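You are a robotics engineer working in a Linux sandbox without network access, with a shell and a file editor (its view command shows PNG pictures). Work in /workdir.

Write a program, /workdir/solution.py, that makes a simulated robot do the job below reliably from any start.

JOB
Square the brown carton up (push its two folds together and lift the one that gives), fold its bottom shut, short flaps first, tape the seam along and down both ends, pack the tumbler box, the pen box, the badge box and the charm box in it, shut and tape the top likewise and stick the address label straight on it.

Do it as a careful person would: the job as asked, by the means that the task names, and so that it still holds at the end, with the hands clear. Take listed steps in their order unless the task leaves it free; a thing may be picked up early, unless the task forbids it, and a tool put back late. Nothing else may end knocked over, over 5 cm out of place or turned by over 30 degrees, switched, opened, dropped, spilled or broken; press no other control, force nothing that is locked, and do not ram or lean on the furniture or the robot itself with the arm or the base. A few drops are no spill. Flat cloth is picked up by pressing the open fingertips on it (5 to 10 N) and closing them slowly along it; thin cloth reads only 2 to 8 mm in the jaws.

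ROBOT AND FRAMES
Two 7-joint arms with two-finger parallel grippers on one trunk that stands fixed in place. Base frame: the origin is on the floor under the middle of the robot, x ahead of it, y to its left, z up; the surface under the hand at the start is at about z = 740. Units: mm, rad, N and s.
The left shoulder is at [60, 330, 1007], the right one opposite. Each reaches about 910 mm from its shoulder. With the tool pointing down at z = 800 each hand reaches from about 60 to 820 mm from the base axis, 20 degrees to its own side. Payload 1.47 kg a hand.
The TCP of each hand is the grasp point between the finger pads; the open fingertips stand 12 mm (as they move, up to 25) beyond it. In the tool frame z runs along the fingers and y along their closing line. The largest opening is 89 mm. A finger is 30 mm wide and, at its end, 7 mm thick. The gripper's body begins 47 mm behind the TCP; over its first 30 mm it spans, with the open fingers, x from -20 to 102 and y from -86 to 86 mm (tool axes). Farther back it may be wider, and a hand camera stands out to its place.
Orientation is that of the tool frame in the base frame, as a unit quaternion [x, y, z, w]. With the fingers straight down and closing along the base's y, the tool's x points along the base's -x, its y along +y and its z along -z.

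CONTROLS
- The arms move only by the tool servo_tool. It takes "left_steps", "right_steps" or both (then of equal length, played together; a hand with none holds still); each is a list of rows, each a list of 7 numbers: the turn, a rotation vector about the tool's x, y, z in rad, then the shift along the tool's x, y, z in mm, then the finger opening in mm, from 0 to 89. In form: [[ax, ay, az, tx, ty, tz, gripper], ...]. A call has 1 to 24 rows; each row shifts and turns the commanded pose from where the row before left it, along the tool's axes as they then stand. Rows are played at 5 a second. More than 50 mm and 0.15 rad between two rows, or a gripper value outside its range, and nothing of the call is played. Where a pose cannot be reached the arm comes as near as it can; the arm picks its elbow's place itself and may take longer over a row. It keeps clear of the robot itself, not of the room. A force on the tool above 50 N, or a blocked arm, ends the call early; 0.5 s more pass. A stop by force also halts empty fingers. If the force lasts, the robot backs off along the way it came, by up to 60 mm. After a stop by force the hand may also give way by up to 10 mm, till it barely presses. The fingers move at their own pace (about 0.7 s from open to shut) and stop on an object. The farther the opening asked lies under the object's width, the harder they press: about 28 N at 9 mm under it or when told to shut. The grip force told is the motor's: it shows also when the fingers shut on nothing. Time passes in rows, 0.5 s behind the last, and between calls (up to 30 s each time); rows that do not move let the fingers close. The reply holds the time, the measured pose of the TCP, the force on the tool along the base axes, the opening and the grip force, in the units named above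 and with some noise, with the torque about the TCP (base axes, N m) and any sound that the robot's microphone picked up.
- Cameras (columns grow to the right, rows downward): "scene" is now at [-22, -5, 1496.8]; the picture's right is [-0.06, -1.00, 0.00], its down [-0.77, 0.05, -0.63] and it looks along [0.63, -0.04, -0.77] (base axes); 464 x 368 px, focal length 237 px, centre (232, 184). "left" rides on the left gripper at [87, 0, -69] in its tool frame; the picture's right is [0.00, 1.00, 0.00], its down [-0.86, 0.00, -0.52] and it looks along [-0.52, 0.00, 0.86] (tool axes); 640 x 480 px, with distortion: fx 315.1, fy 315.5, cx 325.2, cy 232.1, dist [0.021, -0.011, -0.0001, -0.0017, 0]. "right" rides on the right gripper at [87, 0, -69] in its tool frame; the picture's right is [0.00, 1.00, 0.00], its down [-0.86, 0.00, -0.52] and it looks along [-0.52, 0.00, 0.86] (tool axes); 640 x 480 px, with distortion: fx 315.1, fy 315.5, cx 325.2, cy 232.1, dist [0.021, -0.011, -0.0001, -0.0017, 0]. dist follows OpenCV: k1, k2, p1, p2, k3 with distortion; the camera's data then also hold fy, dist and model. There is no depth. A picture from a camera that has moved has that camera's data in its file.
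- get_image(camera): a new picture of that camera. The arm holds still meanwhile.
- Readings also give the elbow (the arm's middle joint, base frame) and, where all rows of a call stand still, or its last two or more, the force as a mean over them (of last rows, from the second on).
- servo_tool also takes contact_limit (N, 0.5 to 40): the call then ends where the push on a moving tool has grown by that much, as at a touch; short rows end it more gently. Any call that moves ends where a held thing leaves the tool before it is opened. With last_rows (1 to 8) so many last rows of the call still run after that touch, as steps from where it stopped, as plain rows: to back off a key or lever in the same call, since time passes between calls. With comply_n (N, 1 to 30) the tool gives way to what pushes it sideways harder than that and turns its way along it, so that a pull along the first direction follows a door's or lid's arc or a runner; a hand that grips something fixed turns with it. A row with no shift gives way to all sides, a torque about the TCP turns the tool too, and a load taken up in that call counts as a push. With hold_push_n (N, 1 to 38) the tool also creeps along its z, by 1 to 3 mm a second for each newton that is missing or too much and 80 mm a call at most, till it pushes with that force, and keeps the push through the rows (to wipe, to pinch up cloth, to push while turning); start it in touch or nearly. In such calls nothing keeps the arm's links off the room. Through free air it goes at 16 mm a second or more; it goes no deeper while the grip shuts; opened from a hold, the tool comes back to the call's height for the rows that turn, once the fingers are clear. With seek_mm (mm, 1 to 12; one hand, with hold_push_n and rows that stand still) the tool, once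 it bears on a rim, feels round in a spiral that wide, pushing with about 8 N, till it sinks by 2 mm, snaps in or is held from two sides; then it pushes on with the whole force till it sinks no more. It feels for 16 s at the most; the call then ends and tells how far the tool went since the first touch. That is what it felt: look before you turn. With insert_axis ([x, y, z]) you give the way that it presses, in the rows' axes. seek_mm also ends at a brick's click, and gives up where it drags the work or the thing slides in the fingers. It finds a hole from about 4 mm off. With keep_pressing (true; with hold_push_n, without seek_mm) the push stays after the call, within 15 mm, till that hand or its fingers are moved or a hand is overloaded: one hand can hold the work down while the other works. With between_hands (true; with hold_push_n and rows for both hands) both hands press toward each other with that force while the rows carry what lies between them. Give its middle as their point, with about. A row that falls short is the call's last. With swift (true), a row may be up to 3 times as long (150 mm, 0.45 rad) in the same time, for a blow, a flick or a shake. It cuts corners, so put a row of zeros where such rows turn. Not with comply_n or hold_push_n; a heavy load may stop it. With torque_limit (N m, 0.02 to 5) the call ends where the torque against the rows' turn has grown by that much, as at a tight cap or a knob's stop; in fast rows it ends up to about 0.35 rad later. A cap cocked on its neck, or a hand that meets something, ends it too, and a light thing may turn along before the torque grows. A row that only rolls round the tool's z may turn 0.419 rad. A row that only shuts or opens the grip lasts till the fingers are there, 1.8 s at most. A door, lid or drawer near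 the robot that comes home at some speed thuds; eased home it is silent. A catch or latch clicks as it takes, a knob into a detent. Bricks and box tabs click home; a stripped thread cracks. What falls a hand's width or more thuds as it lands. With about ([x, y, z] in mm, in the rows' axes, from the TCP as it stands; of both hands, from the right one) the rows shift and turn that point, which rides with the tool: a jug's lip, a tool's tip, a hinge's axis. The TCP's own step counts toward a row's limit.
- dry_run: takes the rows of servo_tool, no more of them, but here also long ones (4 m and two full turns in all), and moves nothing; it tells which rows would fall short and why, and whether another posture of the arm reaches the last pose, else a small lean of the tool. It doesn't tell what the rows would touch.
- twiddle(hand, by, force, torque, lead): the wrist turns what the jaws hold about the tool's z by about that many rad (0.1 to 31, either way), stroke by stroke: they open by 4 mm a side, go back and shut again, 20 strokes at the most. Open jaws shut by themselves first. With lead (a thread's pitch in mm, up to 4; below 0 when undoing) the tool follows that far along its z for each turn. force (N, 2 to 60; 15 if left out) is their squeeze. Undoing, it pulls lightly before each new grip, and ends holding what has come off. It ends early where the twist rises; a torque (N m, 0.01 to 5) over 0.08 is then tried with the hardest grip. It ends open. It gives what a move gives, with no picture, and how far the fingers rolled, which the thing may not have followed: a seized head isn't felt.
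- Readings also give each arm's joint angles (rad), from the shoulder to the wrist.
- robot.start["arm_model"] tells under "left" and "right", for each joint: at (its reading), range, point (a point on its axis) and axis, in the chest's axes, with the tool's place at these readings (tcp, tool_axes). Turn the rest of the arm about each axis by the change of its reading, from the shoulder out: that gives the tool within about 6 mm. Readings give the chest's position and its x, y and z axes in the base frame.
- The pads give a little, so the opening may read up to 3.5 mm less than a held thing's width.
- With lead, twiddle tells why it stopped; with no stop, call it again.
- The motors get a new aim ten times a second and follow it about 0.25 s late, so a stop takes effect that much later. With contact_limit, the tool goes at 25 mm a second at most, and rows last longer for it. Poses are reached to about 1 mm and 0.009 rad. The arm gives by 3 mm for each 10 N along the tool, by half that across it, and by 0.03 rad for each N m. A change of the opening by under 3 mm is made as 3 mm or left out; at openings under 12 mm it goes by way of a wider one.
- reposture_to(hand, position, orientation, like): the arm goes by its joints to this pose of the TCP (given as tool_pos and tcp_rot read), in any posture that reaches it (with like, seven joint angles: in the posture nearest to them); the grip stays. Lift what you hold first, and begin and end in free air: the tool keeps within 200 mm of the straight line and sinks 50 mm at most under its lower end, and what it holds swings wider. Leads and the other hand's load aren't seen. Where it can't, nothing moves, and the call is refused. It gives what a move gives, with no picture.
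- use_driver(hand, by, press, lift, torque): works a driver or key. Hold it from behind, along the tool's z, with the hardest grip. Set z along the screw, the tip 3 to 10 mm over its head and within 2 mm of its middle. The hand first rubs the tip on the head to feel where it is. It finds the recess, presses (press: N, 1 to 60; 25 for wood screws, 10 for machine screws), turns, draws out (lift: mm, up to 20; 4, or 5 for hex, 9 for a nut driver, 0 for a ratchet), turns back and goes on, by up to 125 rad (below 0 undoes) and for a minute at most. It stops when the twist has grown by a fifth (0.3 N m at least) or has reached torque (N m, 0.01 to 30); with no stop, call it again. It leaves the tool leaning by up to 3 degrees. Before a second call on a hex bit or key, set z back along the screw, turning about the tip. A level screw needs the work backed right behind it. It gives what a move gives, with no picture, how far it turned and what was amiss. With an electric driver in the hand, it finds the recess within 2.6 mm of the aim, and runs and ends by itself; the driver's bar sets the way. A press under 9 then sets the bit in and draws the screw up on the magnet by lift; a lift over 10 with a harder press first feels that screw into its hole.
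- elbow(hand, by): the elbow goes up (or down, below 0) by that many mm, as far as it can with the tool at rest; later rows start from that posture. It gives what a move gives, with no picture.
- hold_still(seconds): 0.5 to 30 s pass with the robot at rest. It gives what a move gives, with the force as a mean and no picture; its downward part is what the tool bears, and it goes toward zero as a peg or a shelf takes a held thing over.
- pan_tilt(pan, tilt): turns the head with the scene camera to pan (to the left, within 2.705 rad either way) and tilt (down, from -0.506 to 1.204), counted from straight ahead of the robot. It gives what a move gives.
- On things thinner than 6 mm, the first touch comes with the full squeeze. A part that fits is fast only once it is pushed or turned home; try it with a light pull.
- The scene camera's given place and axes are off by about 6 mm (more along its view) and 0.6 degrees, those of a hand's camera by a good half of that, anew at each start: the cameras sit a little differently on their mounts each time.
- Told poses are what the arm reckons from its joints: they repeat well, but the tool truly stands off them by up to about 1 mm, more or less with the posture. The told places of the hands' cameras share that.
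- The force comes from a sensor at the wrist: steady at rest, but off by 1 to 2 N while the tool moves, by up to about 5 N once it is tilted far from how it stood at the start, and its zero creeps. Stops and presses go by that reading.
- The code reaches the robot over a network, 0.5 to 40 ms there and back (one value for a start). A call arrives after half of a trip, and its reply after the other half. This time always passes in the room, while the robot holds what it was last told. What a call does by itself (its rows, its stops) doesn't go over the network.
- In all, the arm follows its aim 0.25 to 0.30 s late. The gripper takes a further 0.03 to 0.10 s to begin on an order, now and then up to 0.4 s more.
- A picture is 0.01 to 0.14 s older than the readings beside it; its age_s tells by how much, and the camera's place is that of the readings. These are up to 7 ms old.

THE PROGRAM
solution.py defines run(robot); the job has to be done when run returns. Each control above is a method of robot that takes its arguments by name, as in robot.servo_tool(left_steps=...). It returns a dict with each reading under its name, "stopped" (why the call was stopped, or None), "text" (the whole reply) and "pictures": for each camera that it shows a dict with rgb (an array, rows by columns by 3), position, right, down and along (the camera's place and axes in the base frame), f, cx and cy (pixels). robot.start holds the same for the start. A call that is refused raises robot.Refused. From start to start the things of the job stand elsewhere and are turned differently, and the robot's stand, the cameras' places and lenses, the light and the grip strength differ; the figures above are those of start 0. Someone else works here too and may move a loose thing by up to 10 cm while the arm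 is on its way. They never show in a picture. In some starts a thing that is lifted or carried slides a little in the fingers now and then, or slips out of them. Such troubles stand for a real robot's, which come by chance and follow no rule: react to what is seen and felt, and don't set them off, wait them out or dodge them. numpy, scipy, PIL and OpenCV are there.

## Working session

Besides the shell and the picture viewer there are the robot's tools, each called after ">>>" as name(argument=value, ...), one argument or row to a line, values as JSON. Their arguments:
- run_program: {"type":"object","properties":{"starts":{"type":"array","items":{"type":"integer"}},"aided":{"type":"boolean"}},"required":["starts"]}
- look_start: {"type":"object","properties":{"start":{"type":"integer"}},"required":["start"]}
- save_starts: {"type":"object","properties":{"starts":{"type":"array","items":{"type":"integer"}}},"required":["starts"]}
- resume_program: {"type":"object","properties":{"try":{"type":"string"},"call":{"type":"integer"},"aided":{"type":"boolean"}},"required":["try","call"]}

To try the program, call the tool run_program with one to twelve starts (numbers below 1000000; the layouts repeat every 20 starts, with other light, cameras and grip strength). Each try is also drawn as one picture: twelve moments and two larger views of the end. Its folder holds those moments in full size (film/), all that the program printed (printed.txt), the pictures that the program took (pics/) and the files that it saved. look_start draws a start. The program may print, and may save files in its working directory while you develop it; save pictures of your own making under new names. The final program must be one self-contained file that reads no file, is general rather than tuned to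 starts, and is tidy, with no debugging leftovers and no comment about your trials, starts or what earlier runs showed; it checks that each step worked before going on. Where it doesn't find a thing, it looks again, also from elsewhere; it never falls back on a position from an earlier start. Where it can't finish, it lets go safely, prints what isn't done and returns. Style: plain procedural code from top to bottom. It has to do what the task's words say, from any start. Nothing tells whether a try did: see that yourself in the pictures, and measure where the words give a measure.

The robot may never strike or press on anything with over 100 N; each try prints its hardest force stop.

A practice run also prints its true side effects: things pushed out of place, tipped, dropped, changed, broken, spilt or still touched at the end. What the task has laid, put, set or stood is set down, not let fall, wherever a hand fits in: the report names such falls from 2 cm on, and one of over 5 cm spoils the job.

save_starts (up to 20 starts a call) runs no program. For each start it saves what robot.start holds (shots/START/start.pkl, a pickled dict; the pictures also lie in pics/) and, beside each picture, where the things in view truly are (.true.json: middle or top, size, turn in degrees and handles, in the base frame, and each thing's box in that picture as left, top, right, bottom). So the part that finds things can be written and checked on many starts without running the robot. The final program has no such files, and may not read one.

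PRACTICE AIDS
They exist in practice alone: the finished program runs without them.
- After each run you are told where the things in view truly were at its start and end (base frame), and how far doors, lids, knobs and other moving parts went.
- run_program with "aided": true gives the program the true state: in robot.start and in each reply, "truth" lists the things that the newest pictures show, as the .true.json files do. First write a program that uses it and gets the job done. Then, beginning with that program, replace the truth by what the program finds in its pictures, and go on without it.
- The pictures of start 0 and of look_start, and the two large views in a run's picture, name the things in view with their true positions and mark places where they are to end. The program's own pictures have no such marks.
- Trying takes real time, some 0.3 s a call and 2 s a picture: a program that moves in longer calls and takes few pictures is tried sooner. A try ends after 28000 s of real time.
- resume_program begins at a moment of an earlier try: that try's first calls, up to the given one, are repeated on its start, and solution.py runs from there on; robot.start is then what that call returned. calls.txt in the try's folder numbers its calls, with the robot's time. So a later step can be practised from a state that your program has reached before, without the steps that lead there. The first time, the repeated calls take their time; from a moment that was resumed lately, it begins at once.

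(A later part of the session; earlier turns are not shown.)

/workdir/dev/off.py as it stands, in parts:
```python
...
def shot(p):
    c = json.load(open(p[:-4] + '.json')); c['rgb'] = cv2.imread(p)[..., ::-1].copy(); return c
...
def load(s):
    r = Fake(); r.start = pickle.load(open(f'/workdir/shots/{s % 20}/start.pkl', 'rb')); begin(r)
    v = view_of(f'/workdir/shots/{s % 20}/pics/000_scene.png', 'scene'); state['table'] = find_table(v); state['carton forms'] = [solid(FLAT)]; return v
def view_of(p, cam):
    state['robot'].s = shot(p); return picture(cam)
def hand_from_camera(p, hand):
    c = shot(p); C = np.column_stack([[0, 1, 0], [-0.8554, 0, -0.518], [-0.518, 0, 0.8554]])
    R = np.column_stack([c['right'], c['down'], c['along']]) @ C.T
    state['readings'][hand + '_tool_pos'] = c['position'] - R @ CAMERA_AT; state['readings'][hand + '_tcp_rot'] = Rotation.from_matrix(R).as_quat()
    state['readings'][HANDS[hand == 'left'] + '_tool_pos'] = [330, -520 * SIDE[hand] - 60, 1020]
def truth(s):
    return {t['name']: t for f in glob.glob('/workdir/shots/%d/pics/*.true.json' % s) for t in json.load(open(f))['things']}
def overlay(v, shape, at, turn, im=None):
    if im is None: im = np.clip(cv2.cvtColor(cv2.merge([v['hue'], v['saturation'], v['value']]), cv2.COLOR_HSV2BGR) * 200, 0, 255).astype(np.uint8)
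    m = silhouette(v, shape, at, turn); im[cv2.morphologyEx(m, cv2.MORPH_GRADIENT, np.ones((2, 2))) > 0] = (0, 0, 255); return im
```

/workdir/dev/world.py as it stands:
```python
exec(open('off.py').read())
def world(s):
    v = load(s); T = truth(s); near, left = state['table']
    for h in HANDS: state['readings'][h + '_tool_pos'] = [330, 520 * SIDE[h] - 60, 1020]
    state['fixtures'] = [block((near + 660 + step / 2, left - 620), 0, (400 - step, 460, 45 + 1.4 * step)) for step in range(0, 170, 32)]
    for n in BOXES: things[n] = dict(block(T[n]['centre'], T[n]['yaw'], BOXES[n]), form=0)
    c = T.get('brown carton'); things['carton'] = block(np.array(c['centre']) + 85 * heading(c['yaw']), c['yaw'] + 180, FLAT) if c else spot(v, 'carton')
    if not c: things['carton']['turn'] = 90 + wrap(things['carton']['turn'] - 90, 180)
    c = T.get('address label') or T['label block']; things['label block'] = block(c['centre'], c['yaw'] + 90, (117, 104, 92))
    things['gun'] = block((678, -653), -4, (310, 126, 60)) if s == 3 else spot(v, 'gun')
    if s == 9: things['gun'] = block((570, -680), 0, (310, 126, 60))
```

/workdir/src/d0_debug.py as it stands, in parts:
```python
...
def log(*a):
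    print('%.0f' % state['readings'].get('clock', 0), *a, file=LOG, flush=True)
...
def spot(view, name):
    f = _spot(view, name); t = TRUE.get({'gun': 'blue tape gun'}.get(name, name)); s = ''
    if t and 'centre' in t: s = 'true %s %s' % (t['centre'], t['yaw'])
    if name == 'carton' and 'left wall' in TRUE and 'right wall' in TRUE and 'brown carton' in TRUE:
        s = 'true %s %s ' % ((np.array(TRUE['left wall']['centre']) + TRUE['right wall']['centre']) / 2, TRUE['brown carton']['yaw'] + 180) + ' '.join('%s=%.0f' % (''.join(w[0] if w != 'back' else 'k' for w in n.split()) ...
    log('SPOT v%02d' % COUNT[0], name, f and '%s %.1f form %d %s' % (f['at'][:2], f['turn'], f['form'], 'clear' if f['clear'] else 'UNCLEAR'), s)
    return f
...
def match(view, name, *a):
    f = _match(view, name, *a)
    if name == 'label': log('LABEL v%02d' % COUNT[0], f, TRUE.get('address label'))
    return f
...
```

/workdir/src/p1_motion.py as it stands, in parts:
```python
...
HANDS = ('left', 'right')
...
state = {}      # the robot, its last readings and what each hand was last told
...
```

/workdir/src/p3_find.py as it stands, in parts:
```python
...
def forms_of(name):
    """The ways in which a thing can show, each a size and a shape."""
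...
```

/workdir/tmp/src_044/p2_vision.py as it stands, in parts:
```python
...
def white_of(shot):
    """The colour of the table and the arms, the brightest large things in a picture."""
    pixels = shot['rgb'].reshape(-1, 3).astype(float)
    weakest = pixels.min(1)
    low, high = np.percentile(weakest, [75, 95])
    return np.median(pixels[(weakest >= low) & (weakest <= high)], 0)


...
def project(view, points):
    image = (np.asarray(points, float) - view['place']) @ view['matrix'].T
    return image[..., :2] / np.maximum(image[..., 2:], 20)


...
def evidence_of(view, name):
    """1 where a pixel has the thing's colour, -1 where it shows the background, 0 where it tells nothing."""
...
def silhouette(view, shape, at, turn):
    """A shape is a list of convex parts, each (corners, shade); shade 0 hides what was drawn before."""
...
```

View /workdir/tmp/m.png

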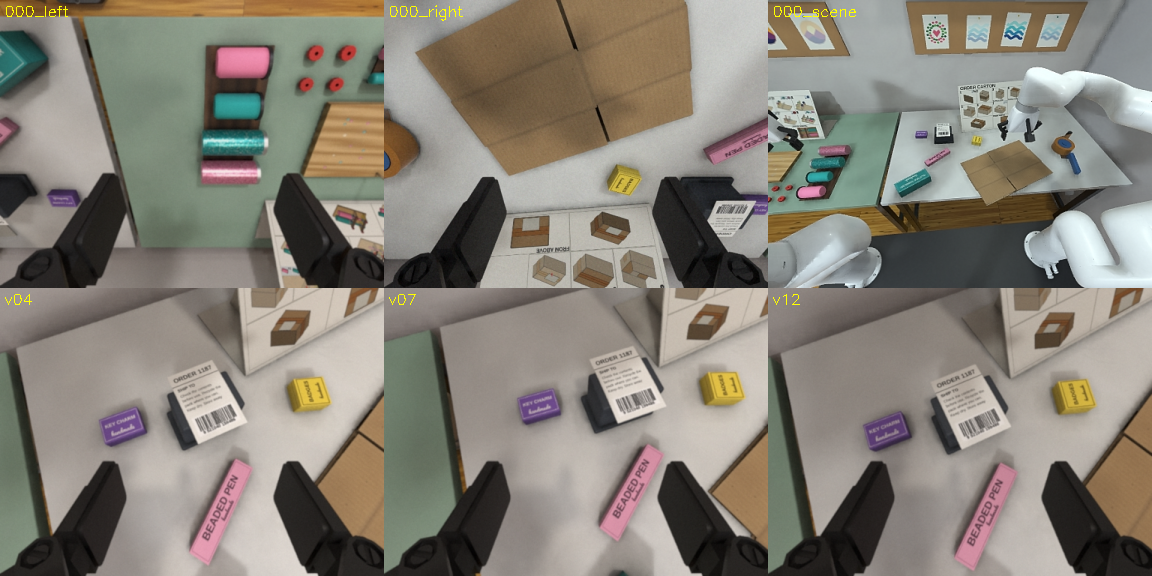

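```bash
cd /workdir/dev; cat > g7.py <<'E'
exec(open('off.py').read())
import re
name='label block'
for d in sorted(glob.glob('../runs/04[4-5]_*')+glob.glob('../runs/038_*')+glob.glob('../runs/04[1-2]_*')):
    s=int(d.split('start')[1]); load(s)
    vs=[m for m in re.findall(r'SPOT (v\d+) label block',open(d+'/log.txt').read())][:5]
    for vn in vs:
        p=d+'/'+vn+'.png'; c=shot(p)
        if c.get('camera') not in HANDS: continue
        state['white'][c['camera']]=white_of(c); hand_from_camera(p,c['camera']); v=view_of(p,c['camera'])
        f=spot(v,name)
        if not f: print(p,'none'); continue
        sh=forms_of(name)[0][1]
        m=match(v,name,[sh],f['at'],[f['turn']])
        S=silhouette(v,sh,f['at'],f['turn']); ins=cv2.erode(S,np.ones((5,5)))>0
        full=silhouette(v,[(a,1) for a,b in sh],f['at'],f['turn'])
        ring=(cv2.dilate(full,np.ones((25,25)))>0)&(cv2.dilate(full,np.ones((7,7)))==0)&(v['saturation']<0.35)
        np.set_printoptions(precision=2)
        print(d[8:],vn,'seen %.2f'%m['seen'],'in',np.percentile(v['value'][ins],[50,80,95]),'sat',np.percentile(v['saturation'][ins],[50,95]),'ring',np.percentile(v['value'][ring],[5,15,50]))
E
python3 g7.py
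```

```text
038_start1 v04 seen 0.93 in [0.34 0.36 0.36] sat [0.12 0.16] ring [0.41 0.61 0.84]
038_start12 v04 seen 0.96 in [0.33 0.34 0.35] sat [0.13 0.15] ring [0.59 0.66 0.82]
038_start14 v04 seen 0.96 in [0.32 0.36 0.36] sat [0.13 0.15] ring [0.75 0.8  0.85]
038_start4 v04 seen 0.89 in [0.3  0.34 0.34] sat [0.13 0.15] ring [0.71 0.75 0.8 ]
../runs/038_start5/v06.png none
../runs/038_start5/v08.png none
../runs/038_start5/v09.png none
038_start9 v04 seen 0.87 in [0.3  0.32 0.33] sat [0.1  0.14] ring [0.58 0.7  0.81]
041_start2 v04 seen 0.90 in [0.35 0.35 0.36] sat [0.13 0.15] ring [0.55 0.64 0.78]
041_start3 v04 seen 0.99 in [0.33 0.34 0.35] sat [0.13 0.17] ring [0.64 0.73 0.84]
042_start2 v04 seen 0.90 in [0.35 0.36 0.36] sat [0.12 0.15] ring [0.57 0.65 0.78]
042_start8 v04 seen 0.96 in [0.34 0.39 0.4 ] sat [0.15 0.17] ring [0.76 0.8  0.84]
044_start10 v04 seen 0.68 in [0.34 0.35 0.36] sat [0.14 0.17] ring [0.56 0.63 0.77]
044_start10 v41 seen 0.82 in [0.33 0.34 0.35] sat [0.13 0.15] ring [0.71 0.74 0.81]
044_start10 v42 seen 0.99 in [0.24 0.29 0.33] sat [0.13 0.17] ring [0.72 0.79 0.87]
044_start10 v43 seen 0.78 in [0.27 0.35 0.36] sat [0.12 0.15] ring [0.65 0.69 0.85]
044_start11 v04 seen 0.73 in [0.27 0.34 0.35] sat [0.1  0.13] ring [0.62 0.75 0.83]
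045_start26 v04 seen 0.74 in [0.35 0.39 0.4 ] sat [0.13 0.17] ring [0.67 0.71 0.83]
045_start27 v04 seen 0.85 in [0.33 0.35 0.36] sat [0.13 0.15] ring [0.67 0.78 0.87]
045_start27 v05 seen 0.86 in [0.33 0.35 0.36] sat [0.13 0.15] ring [0.66 0.77 0.86]
045_start33 v04 seen 0.87 in [0.34 0.37 0.38] sat [0.13 0.14] ring [0.62 0.67 0.81]
045_start35 v04 seen 0.91 in [0.3  0.34 0.35] sat [0.11 0.14] ring [0.76 0.79 0.84]
045_start36 v04 seen 0.87 in [0.33 0.34 0.35] sat [0.14 0.16] ring [0.68 0.73 0.82]
045_start37 v04 seen 0.70 in [0.32 0.36 0.37] sat [0.15 0.18] ring [0.71 0.75 0.83]
045_start37 v06 seen 0.70 in [0.33 0.36 0.37] sat [0.14 0.17] ring [0.71 0.75 0.83]
045_start37 v07 seen 0.78 in [0.28 0.33 0.37] sat [0.14 0.18] ring [0.6  0.71 0.79]
045_start38 v04 seen 0.91 in [0.36 0.39 0.4 ] sat [0.14 0.15] ring [0.75 0.77 0.85]
045_start38 v05 seen 0.92 in [0.35 0.39 0.4 ] sat [0.14 0.15] ring [0.75 0.78 0.85]
045_start39 v04 seen 0.73 in [0.34 0.35 0.35] sat [0.12 0.17] ring [0.68 0.73 0.85]
```

```bash
cd /workdir/dev; cat > g8.py <<'E'
exec(open('off.py').read())
name='label block'; ims=[]
for p in sys.argv[1:]:
    s=int(p.split('start')[1].split('/')[0]); load(s); p='../runs/%s.png'%p; c=shot(p)
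    state['white'][c['camera']]=white_of(c); hand_from_camera(p,c['camera']); v=view_of(p,c['camera'])
    f=spot(v,name); sh=forms_of(name)[0][1]; m=match(v,name,[sh],f['at'],[f['turn']])
    T=truth(s); t=[T[k] for k in T if 'label' in k]
    print(p,f['at'],'%.1f seen %.2f'%(f['turn'],m['seen']),[(x['name'],x.get('centre'),x.get('yaw')) for x in t])
    e=evidence_of(v,name); u,w=project(v,f['at']+45*Z).astype(int)
    a=overlay(v,sh,f['at'],f['turn']); b=overlay(v,sh,f['at'],f['turn'],cv2.cvtColor((127+127*e).astype(np.uint8),cv2.COLOR_GRAY2BGR))
    crop=lambda im: cv2.resize(cv2.getRectSubPix(im,(200,200),(float(u),float(w))),None,fx=1.5,fy=1.5)
    ims.append(np.vstack([crop(a),crop(b)]))
cv2.imwrite('../tmp/m.png',np.hstack(ims))
E
python3 g8.py 044_start10/v04 044_start11/v04 045_start37/v04 045_start39/v04 041_start3/v04
```

```text
../runs/044_start10/v04.png [740.  109.8 740. ] 163.5 seen 0.68 [('address label', [740.0, 105.0, 830.0], -107.0), ('label block', [740.0, 105.0, 785.0], -107.0)]
../runs/044_start11/v04.png [601.   71.2 740. ] 0.8 seen 0.73 [('address label', [600.0, 75.0, 830.0], -90.0), ('label block', [600.0, 75.0, 785.0], -90.0)]
../runs/045_start37/v04.png [700.4  21.3 740. ] -0.0 seen 0.70 []
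../runs/045_start39/v04.png [708.6  61.3 740. ] -17.5 seen 0.73 []
../runs/041_start3/v04.png [710.1  12.5 740. ] 161.9 seen 0.99 [('address label', [705.0, 17.0, 830.0], -108.0), ('label block', [705.0, 17.0, 785.0], -108.0)]
```

View /workdir/tmp/m.png

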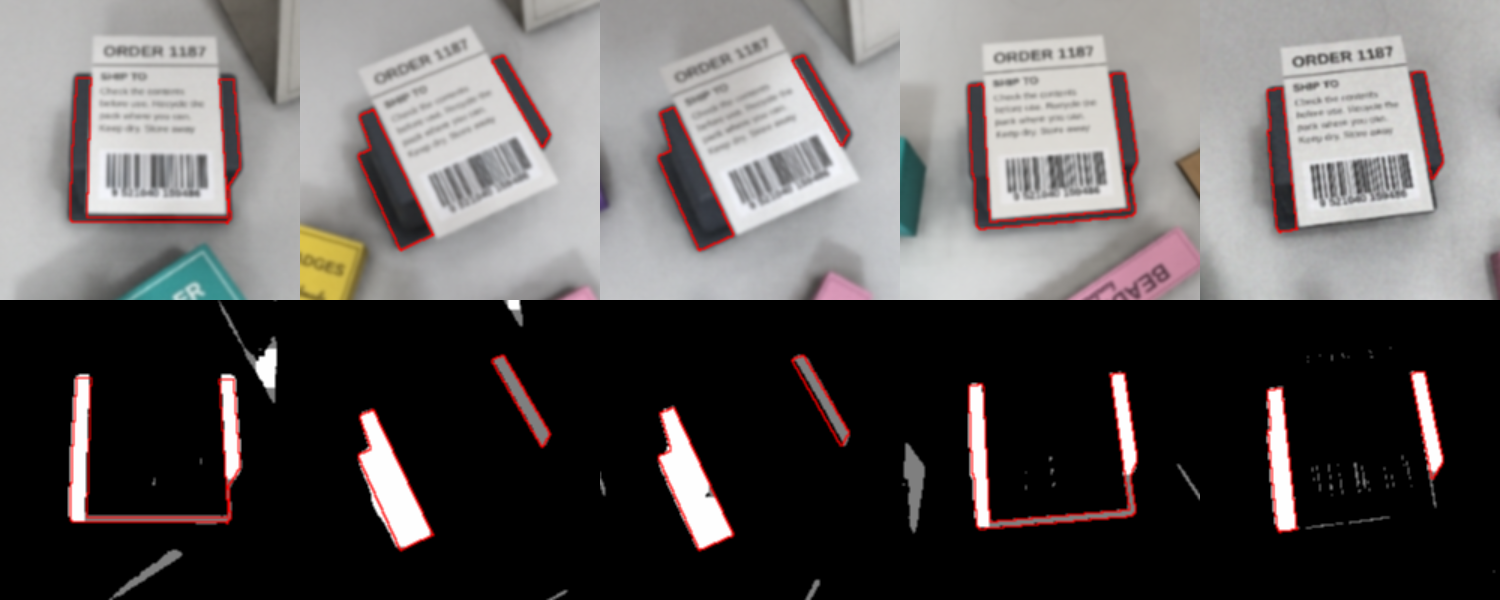

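```bash
cd /workdir/src; cp -r . ../tmp/src_045; grep -h "left the tool" ../runs/04*/log.txt | cut -c1-260 | sort | uniq | head -20; grep -c "left the tool" ../runs/04*/log.txt | grep -v ':0'; grep -n "left the tool" -B3 -A3 ../runs/045_start33/calls.txt | cut -c1-300 | head -30; cat ../dev/fake.py
```

```text
202 RAISED stand_carton RuntimeError('a move was stopped: stopped in row 2 (right hand): the held thing left the tool; the commanded pose is now the measured one') 
202 RAISED turn_carton RuntimeError('a move was stopped: stopped in row 2 (right hand): the held thing left the tool; the commanded pose is now the measured one') 
202 turn_carton<persist l [481 -80 908] F[ 0.2  3.5 -0.8] w44.0 r [ 486 -382  908] F[-0.1 -3.8 -1.1] w44.4  STOP stopped in row 2 (right hand): the held thing left the tool; the commanded pose is now the measured one
313 back_off<hold_beside_seam l [ 431 -158  970] F[-0.5  0.8  0.3] w75.7  STOP stopped in row 3 (left hand): the held thing left the tool; the commanded pose is now the measured one
322 back_off<hold_beside_seam l [ 428 -130  971] F[ 1.4 -0.5  2.7] w76.0  STOP stopped in row 3 (left hand): the held thing left the tool; the commanded pose is now the measured one
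337 back_off<hold_beside_seam l [ 429 -131  973] F[ 1.6 -0.1  3.1] w75.7  STOP stopped in row 3 (left hand): the held thing left the tool; the commanded pose is now the measured one
344 back_off<hold_beside_seam l [ 477 -145  969] F[ 1.4 -0.9  0.7] w75.6  STOP stopped in row 3 (left hand): the held thing left the tool; the commanded pose is now the measured one
358 back_off<hold_beside_seam l [ 465 -155  968] F[-1.  -0.3 -0.1] w75.6  STOP stopped in row 3 (left hand): the held thing left the tool; the commanded pose is now the measured one
437 bear_down<bridge_flaps l [ 478 -150  951] F[ 1.  -0.6  2.2] w76.6  STOP stopped in row 2 (left hand): the held thing left the tool; the commanded pose is now the measured one
495 back_off<hold_beside_seam l [ 433 -138  971] F[ 1.5 -0.4  3.1] w75.7  STOP stopped in row 3 (left hand): the held thing left the tool; the commanded pose is now the measured one
495 back_off<hold_beside_seam l [ 478 -150  970] F[ 1.  -0.9  0.6] w75.9 : rip STOP stopped in row 3 (left hand): the held thing left the tool; the commanded pose is now the measured one
659 back_off<hold_beside_seam l [ 485 -150  968] F[ 1.1 -1.6  1. ] w75.6  STOP stopped in row 3 (left hand): the held thing left the tool; the commanded pose is now the measured one
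906 back_off<hold_beside_seam l [ 455 -161  883] F[-0.5  0.5 -0.1] w75.3  STOP stopped in row 3 (left hand): the held thing left the tool; the commanded pose is now the measured one
RuntimeError: a move was stopped: stopped in row 2 (right hand): the held thing left the tool; the commanded pose is now the measured one
../runs/042_start2/log.txt:2
../runs/042_start8/log.txt:4
../runs/043_start2/log.txt:1
../runs/044_start10/log.txt:2
../runs/044_start11/log.txt:1
../runs/045_start33/log.txt:4
exec(open('world.py').read())
import copy, traceback
REAL = dict(globals())
class Kin:
    class Refused(Exception): pass
    def __init__(s, start):
        s.start = start; s.q = {h: np.array(start[h + '_joint angles'], float)[None] for h in HANDS}; s.w = {h: 89 for h in HANDS}; s.t = 0; s.cmd = {}
    def reply(s):
        r = {'stopped': None, 'text': '', 'clock': s.t}
        for h in HANDS:
            p, a, j, _ = arm_chain(h, s.q[h])
            r.update({h + '_tool_pos': p[0], h + '_tcp_rot': Rotation.from_matrix(a[0]).as_quat(), h + '_joint angles': s.q[h][0], h + '_elbow': j[0, 3],
                      h + '_contact_force': np.zeros(3), h + '_width': s.w[h], h + '_finger_force': 20})
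        return r
    def servo_tool(s, left_steps=None, right_steps=None, **k):
        for h, rows in (('left', left_steps), ('right', right_steps)):
            if not rows: continue
            assert len(rows) <= 24
            p, a, _, _ = arm_chain(h, s.q[h]); p, a = p[0], a[0]
            for r in rows:
                assert np.linalg.norm(r[:3]) <= 0.15 and np.linalg.norm(r[3:6]) <= 50 and 0 <= r[6] <= 89, r
                p = p + a @ r[3:6]; a = a @ Rotation.from_rotvec(r[:3]).as_matrix(); s.w[h] = r[6]
                s.q[h], miss, _ = solve_arm(h, (p, a), s.q[h], 4)
        s.t += 0.2 * len(left_steps or right_steps) + 0.6
        return s.reply()
    def elbow(s, hand, by): return s.reply()
    def dry_run(s, **k):
        rows = list(k.values())[0]; r = np.array(rows); assert 0 < len(rows) <= 24 and np.linalg.norm(r[:, :3], axis=1).sum() < 12 and np.linalg.norm(r[:, 3:6], axis=1).sum() < 3900
        return {"text": ""}
    def hold_still(s, seconds): s.t += seconds; return s.reply()
    def reposture_to(s, hand, position, like, orientation): s.q[hand] = np.array(like)[None]; s.t += 4; print('P' + hand[0], end=' '); return s.reply()
_move = move
def move(paths, *a, **k):
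    r = _move(paths, *a, **k)
    if r: print('[%s: %s]' % ('<'.join(f.name for f in traceback.extract_stack()[-2:-6:-1] if f.name != 'go'), r), end=' ')
    return r
_cp = change_posture
def change_posture(*a):
    n = len(a[2]); r = _cp(*a)
    if len(a[2]) == n: r0, r = r, 'no posture'
    else: r0 = r
    if r and 'no posture' in r: print('[%s: %s]' % ('<'.join(f.name for f in traceback.extract_stack()[-3:-6:-1]), r), end=' ')
    if r and 'no posture' in r and os.environ.get('V'):
        hand, path, _ = a; print('\n  at', aim(hand)[0], reading(hand, 'joint angles'), 'clear now %.0f' % clearance([aim(hand)], others(), state['load'][hand]), 'to', path[0][0], len(path))
        height = max(TABLE + max(170, things['carton']['size'][2]) + 100, TABLE + 100 + np.linalg.norm(np.reshape(state['load'][hand], (-1, 3)), axis=1).max(initial=0))
        print('  path alone %.2f' % max(postures_for(hand, path, 200)[1], default=-9))
        for entry in [raised(hand, path[0], height), raised(hand, (np.array([380, 400 * SIDE[hand], height]), *path[0][1:]), height)]:
            q, sc = postures_for(hand, way_over(hand, entry, path[0]) + path[1:]); print('  entry', entry[0], len(q), (sc > 0.05).sum(), 'best %.2f' % max(sc, default=-9), 'swing', sorted(round(swing_room(hand, x)) for x in q[sc > 0.05])[-4:])
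    return r0
def picture(c): return None
def spot(view, name): return dict(copy.deepcopy(things[name]), clear=True, form=0) if name != 'carton' else dict(things[name], size=np.array(state['carton forms'][0][0], float), clear=True, form=0)
def find_flat_carton():
    if 'goal' in state: things['carton'] = state.pop('goal')
    state['carton forms'] = [solid(FLAT)]; find('carton')
_pd = plan_drag
def plan_drag(c): w, p = _pd(c); state['goal'] = w[-1]; print('drag', end=' '); return w, p
def holds(h, w): return True
def has_gun(): return True
_sl = swing_like
def swing_like(*a):
    r = _sl(*a)
    if not r: print('[no room for swing_like<%s]' % sys._getframe(1).f_code.co_name, reading('right', 'joint angles'), aim('right')[0], swing_room('right', solve_arm('right', a[1], a[2][None], 30)[0][0]), things['carton']['size'], end=' ')
    return r
def push_on(*a): return PUSH if sys._getframe(1).f_code.co_name == 'roll' else 0
def tape_share(*a): return 1
def sample(*a): return np.array([99])
def coloured(*a): return 0
def match(view, name, shapes, at, turns): return dict(at=at, turn=turns[0], seen=1)
def bear_down(h, pose, n): go(h, pose); return 0
def lower(h, pose): go(h, pose); return 0
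def force(h):
    n = sys._getframe(1).f_code.co_name, sys._getframe(2).f_code.co_name
    return -5 * heading(things['carton']['turn']) if 'raise_fold' in n else 10 * SIDE[h] * Y if 'turn_carton' in n else np.zeros(3)
def survey(): [park(h) for h in HANDS]
_carry = carry
def carry(name, hand, *a): print('%s:%s' % (hand[0], name[:3]), end=' '); return _carry(name, hand, *a)
_begin = begin
FAKE = dict(globals())
for s in map(int, sys.argv[1:]):
    DROOP = 12 * (s % 2); begin = _begin
    globals().update({n: REAL[n] for n in ('picture', 'spot', 'sample', 'coloured', 'match')}); world(s); globals().update({n: FAKE[n] for n in ('picture', 'spot', 'sample', 'coloured', 'match')}); t0 = time.time(); k = Kin(state['robot'].start); state['robot'] = k; state['readings'].update(k.reply()); state['aim'] = {h: (*measured(h)[:2], 89) for h in HANDS}
    for key in ('gun home', 'roller at', 'goal', 'carton held'): state.pop(key, None)
    def begin(r): pass
    print(s, end=': '); run(k); print('   sim %.0f cpu %.0f' % (k.t, time.time() - t0), flush=True)
```

```bash
cd /workdir/runs; grep -n "turn_carton\|release_carton" 045_start33/log.txt | cut -c1-170; echo; grep -n "turn_carton\|release_carton" 045_start35/log.txt | cut -c1-170; ls 045_start33/film
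```

```text
99:163 == turn_carton
103:175 turn_carton<persist l [ 367 -245  866] F[ 0.2  0.2 -0.1] w44.4 r [ 461 -564  870] F[-0.1 -0.8 -0.9] w45.2  
104:177 turn_carton<persist l [ 372 -262  866] F[-6.2 19.   3.9] w46.8 r [ 454 -551  871] F[  5.6 -18.4  -0.7] w46.4  
105:187 turn_carton<persist l [519 -80 900] F[ 0.5 15.8 -0.7] w45.6 r [ 522 -380  903] F[  0.1 -16.2  -0.8] w46.4  
106:190 turn_carton<persist l [519 -79 878] F[ 0.4  0.6 -0.1] w45.2 r [ 522 -380  881] F[ 0.2 -0.6 -0.5] w54.4  STOP stopped in row 12 (left hand): the force on the tool 
107:192 release_carton<turn_carton l [519 -66 879] F[ 0.1 -0.1  0. ] w45.2 r [ 522 -394  881] F[ 0.   0.  -0.7] w45.2  
108:193 release_carton<turn_carton l [519 -43 879] F[ 0.4 -0.2  0.1] w45.2 r [ 522 -416  881] F[ 0.2  0.2 -0.7] w45.2  
109:193 == turn_carton
112:198 turn_carton<persist l [475 -65 892] F[ 0.1  0.  -0.1] w45.2 r [ 485 -395  891] F[-0.1  0.  -0.6] w45.2  
113:201 turn_carton<persist l [480 -82 891] F[ 1.1 14.8  0.4] w44.4 r [ 487 -382  891] F[ -0.4 -15.1  -0.7] w45.6  
114:202 turn_carton<persist l [481 -80 908] F[ 0.2  3.5 -0.8] w44.0 r [ 486 -382  908] F[-0.1 -3.8 -1.1] w44.4  STOP stopped in row 2 (right hand): the held thing left th
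115:202 RAISED turn_carton RuntimeError('a move was stopped: stopped in row 2 (right hand): the held thing left the tool; the commanded pose is now the measured one') 
125:    persist(turn_carton, swivelling_stages, open_form(271, 0))
132:  File "solution.py", line 1236, in turn_carton

46:98 == turn_carton
51:109 turn_carton<persist l [ 436 -153  866] F[-0.3  0.1 -0.1] w44.4 r [ 433 -484  866] F[ 0.1 -0.1  0. ] w45.2  
52:111 turn_carton<persist l [ 438 -170  865] F[-1.2 15.8  0.3] w46.4 r [ 434 -471  868] F[  1.5 -14.1   3.2] w46.4  
53:120 turn_carton<persist l [518 -79 899] F[-0.1 15.7 -0.8] w46.4 r [ 523 -379  900] F[  0.3 -15.9  -0.2] w46.4  
54:122 turn_carton<persist l [518 -79 882] F[-0.1  2.7 -1.1] w44.8 r [ 524 -382  883] F[ 0.1 -3.7  1.6] w35.6  STOP stopped in row 12 (right hand): the force on the tool 
55:124 release_carton<turn_carton l [517 -66 882] F[0.1 0.1 0.1] w44.4 r [ 524 -394  883] F[ 0.1 -0.1  0. ] w45.2  
56:125 release_carton<turn_carton l [516 -43 883] F[-0.2  0.  -0.3] w44.4 r [ 524 -415  883] F[ 0.  -0.2  0.1] w45.2  
57:125 == turn_carton
60:130 turn_carton<persist l [474 -66 891] F[ 0.   0.4 -0.2] w44.4 r [ 486 -393  890] F[0. 0. 0.] w45.2  
61:132 turn_carton<persist l [479 -80 891] F[-1.6 18.8  3.1] w46.0 r [ 487 -382  891] F[  0.1 -18.9   0.1] w46.4  
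62:134 turn_carton<persist l [ 424 -103  906] F[-11.1  19.2  -1. ] w46.0 r [ 574 -364  909] F[ 11.  -19.3  -0.5] w46.4  
63:137 turn_carton<persist l [ 423 -104  893] F[-1.2  2.8  1.3] w44.8 r [ 576 -366  894] F[ 1.5 -2.3 -0.6] w44.4  STOP stopped in row 10 (left hand): the force on the too
64:138 release_carton<turn_carton l [417 -92 893] F[-0.2  0.1 -0.1] w44.4 r [ 583 -377  894] F[0.1 0.  0. ] w44.4  
65:139 release_carton<turn_carton l [406 -73 893] F[-0.1  0.1 -0.1] w44.4 r [ 594 -396  894] F[0.  0.  0.2] w44.4  
00_0s.png
01_11s.png
02_30s.png
03_41s.png
04_59s.png
05_71s.png
06_89s.png
07_102s.png
08_140s.png
09_158s.png
10_187s.png
11_202s.png
```

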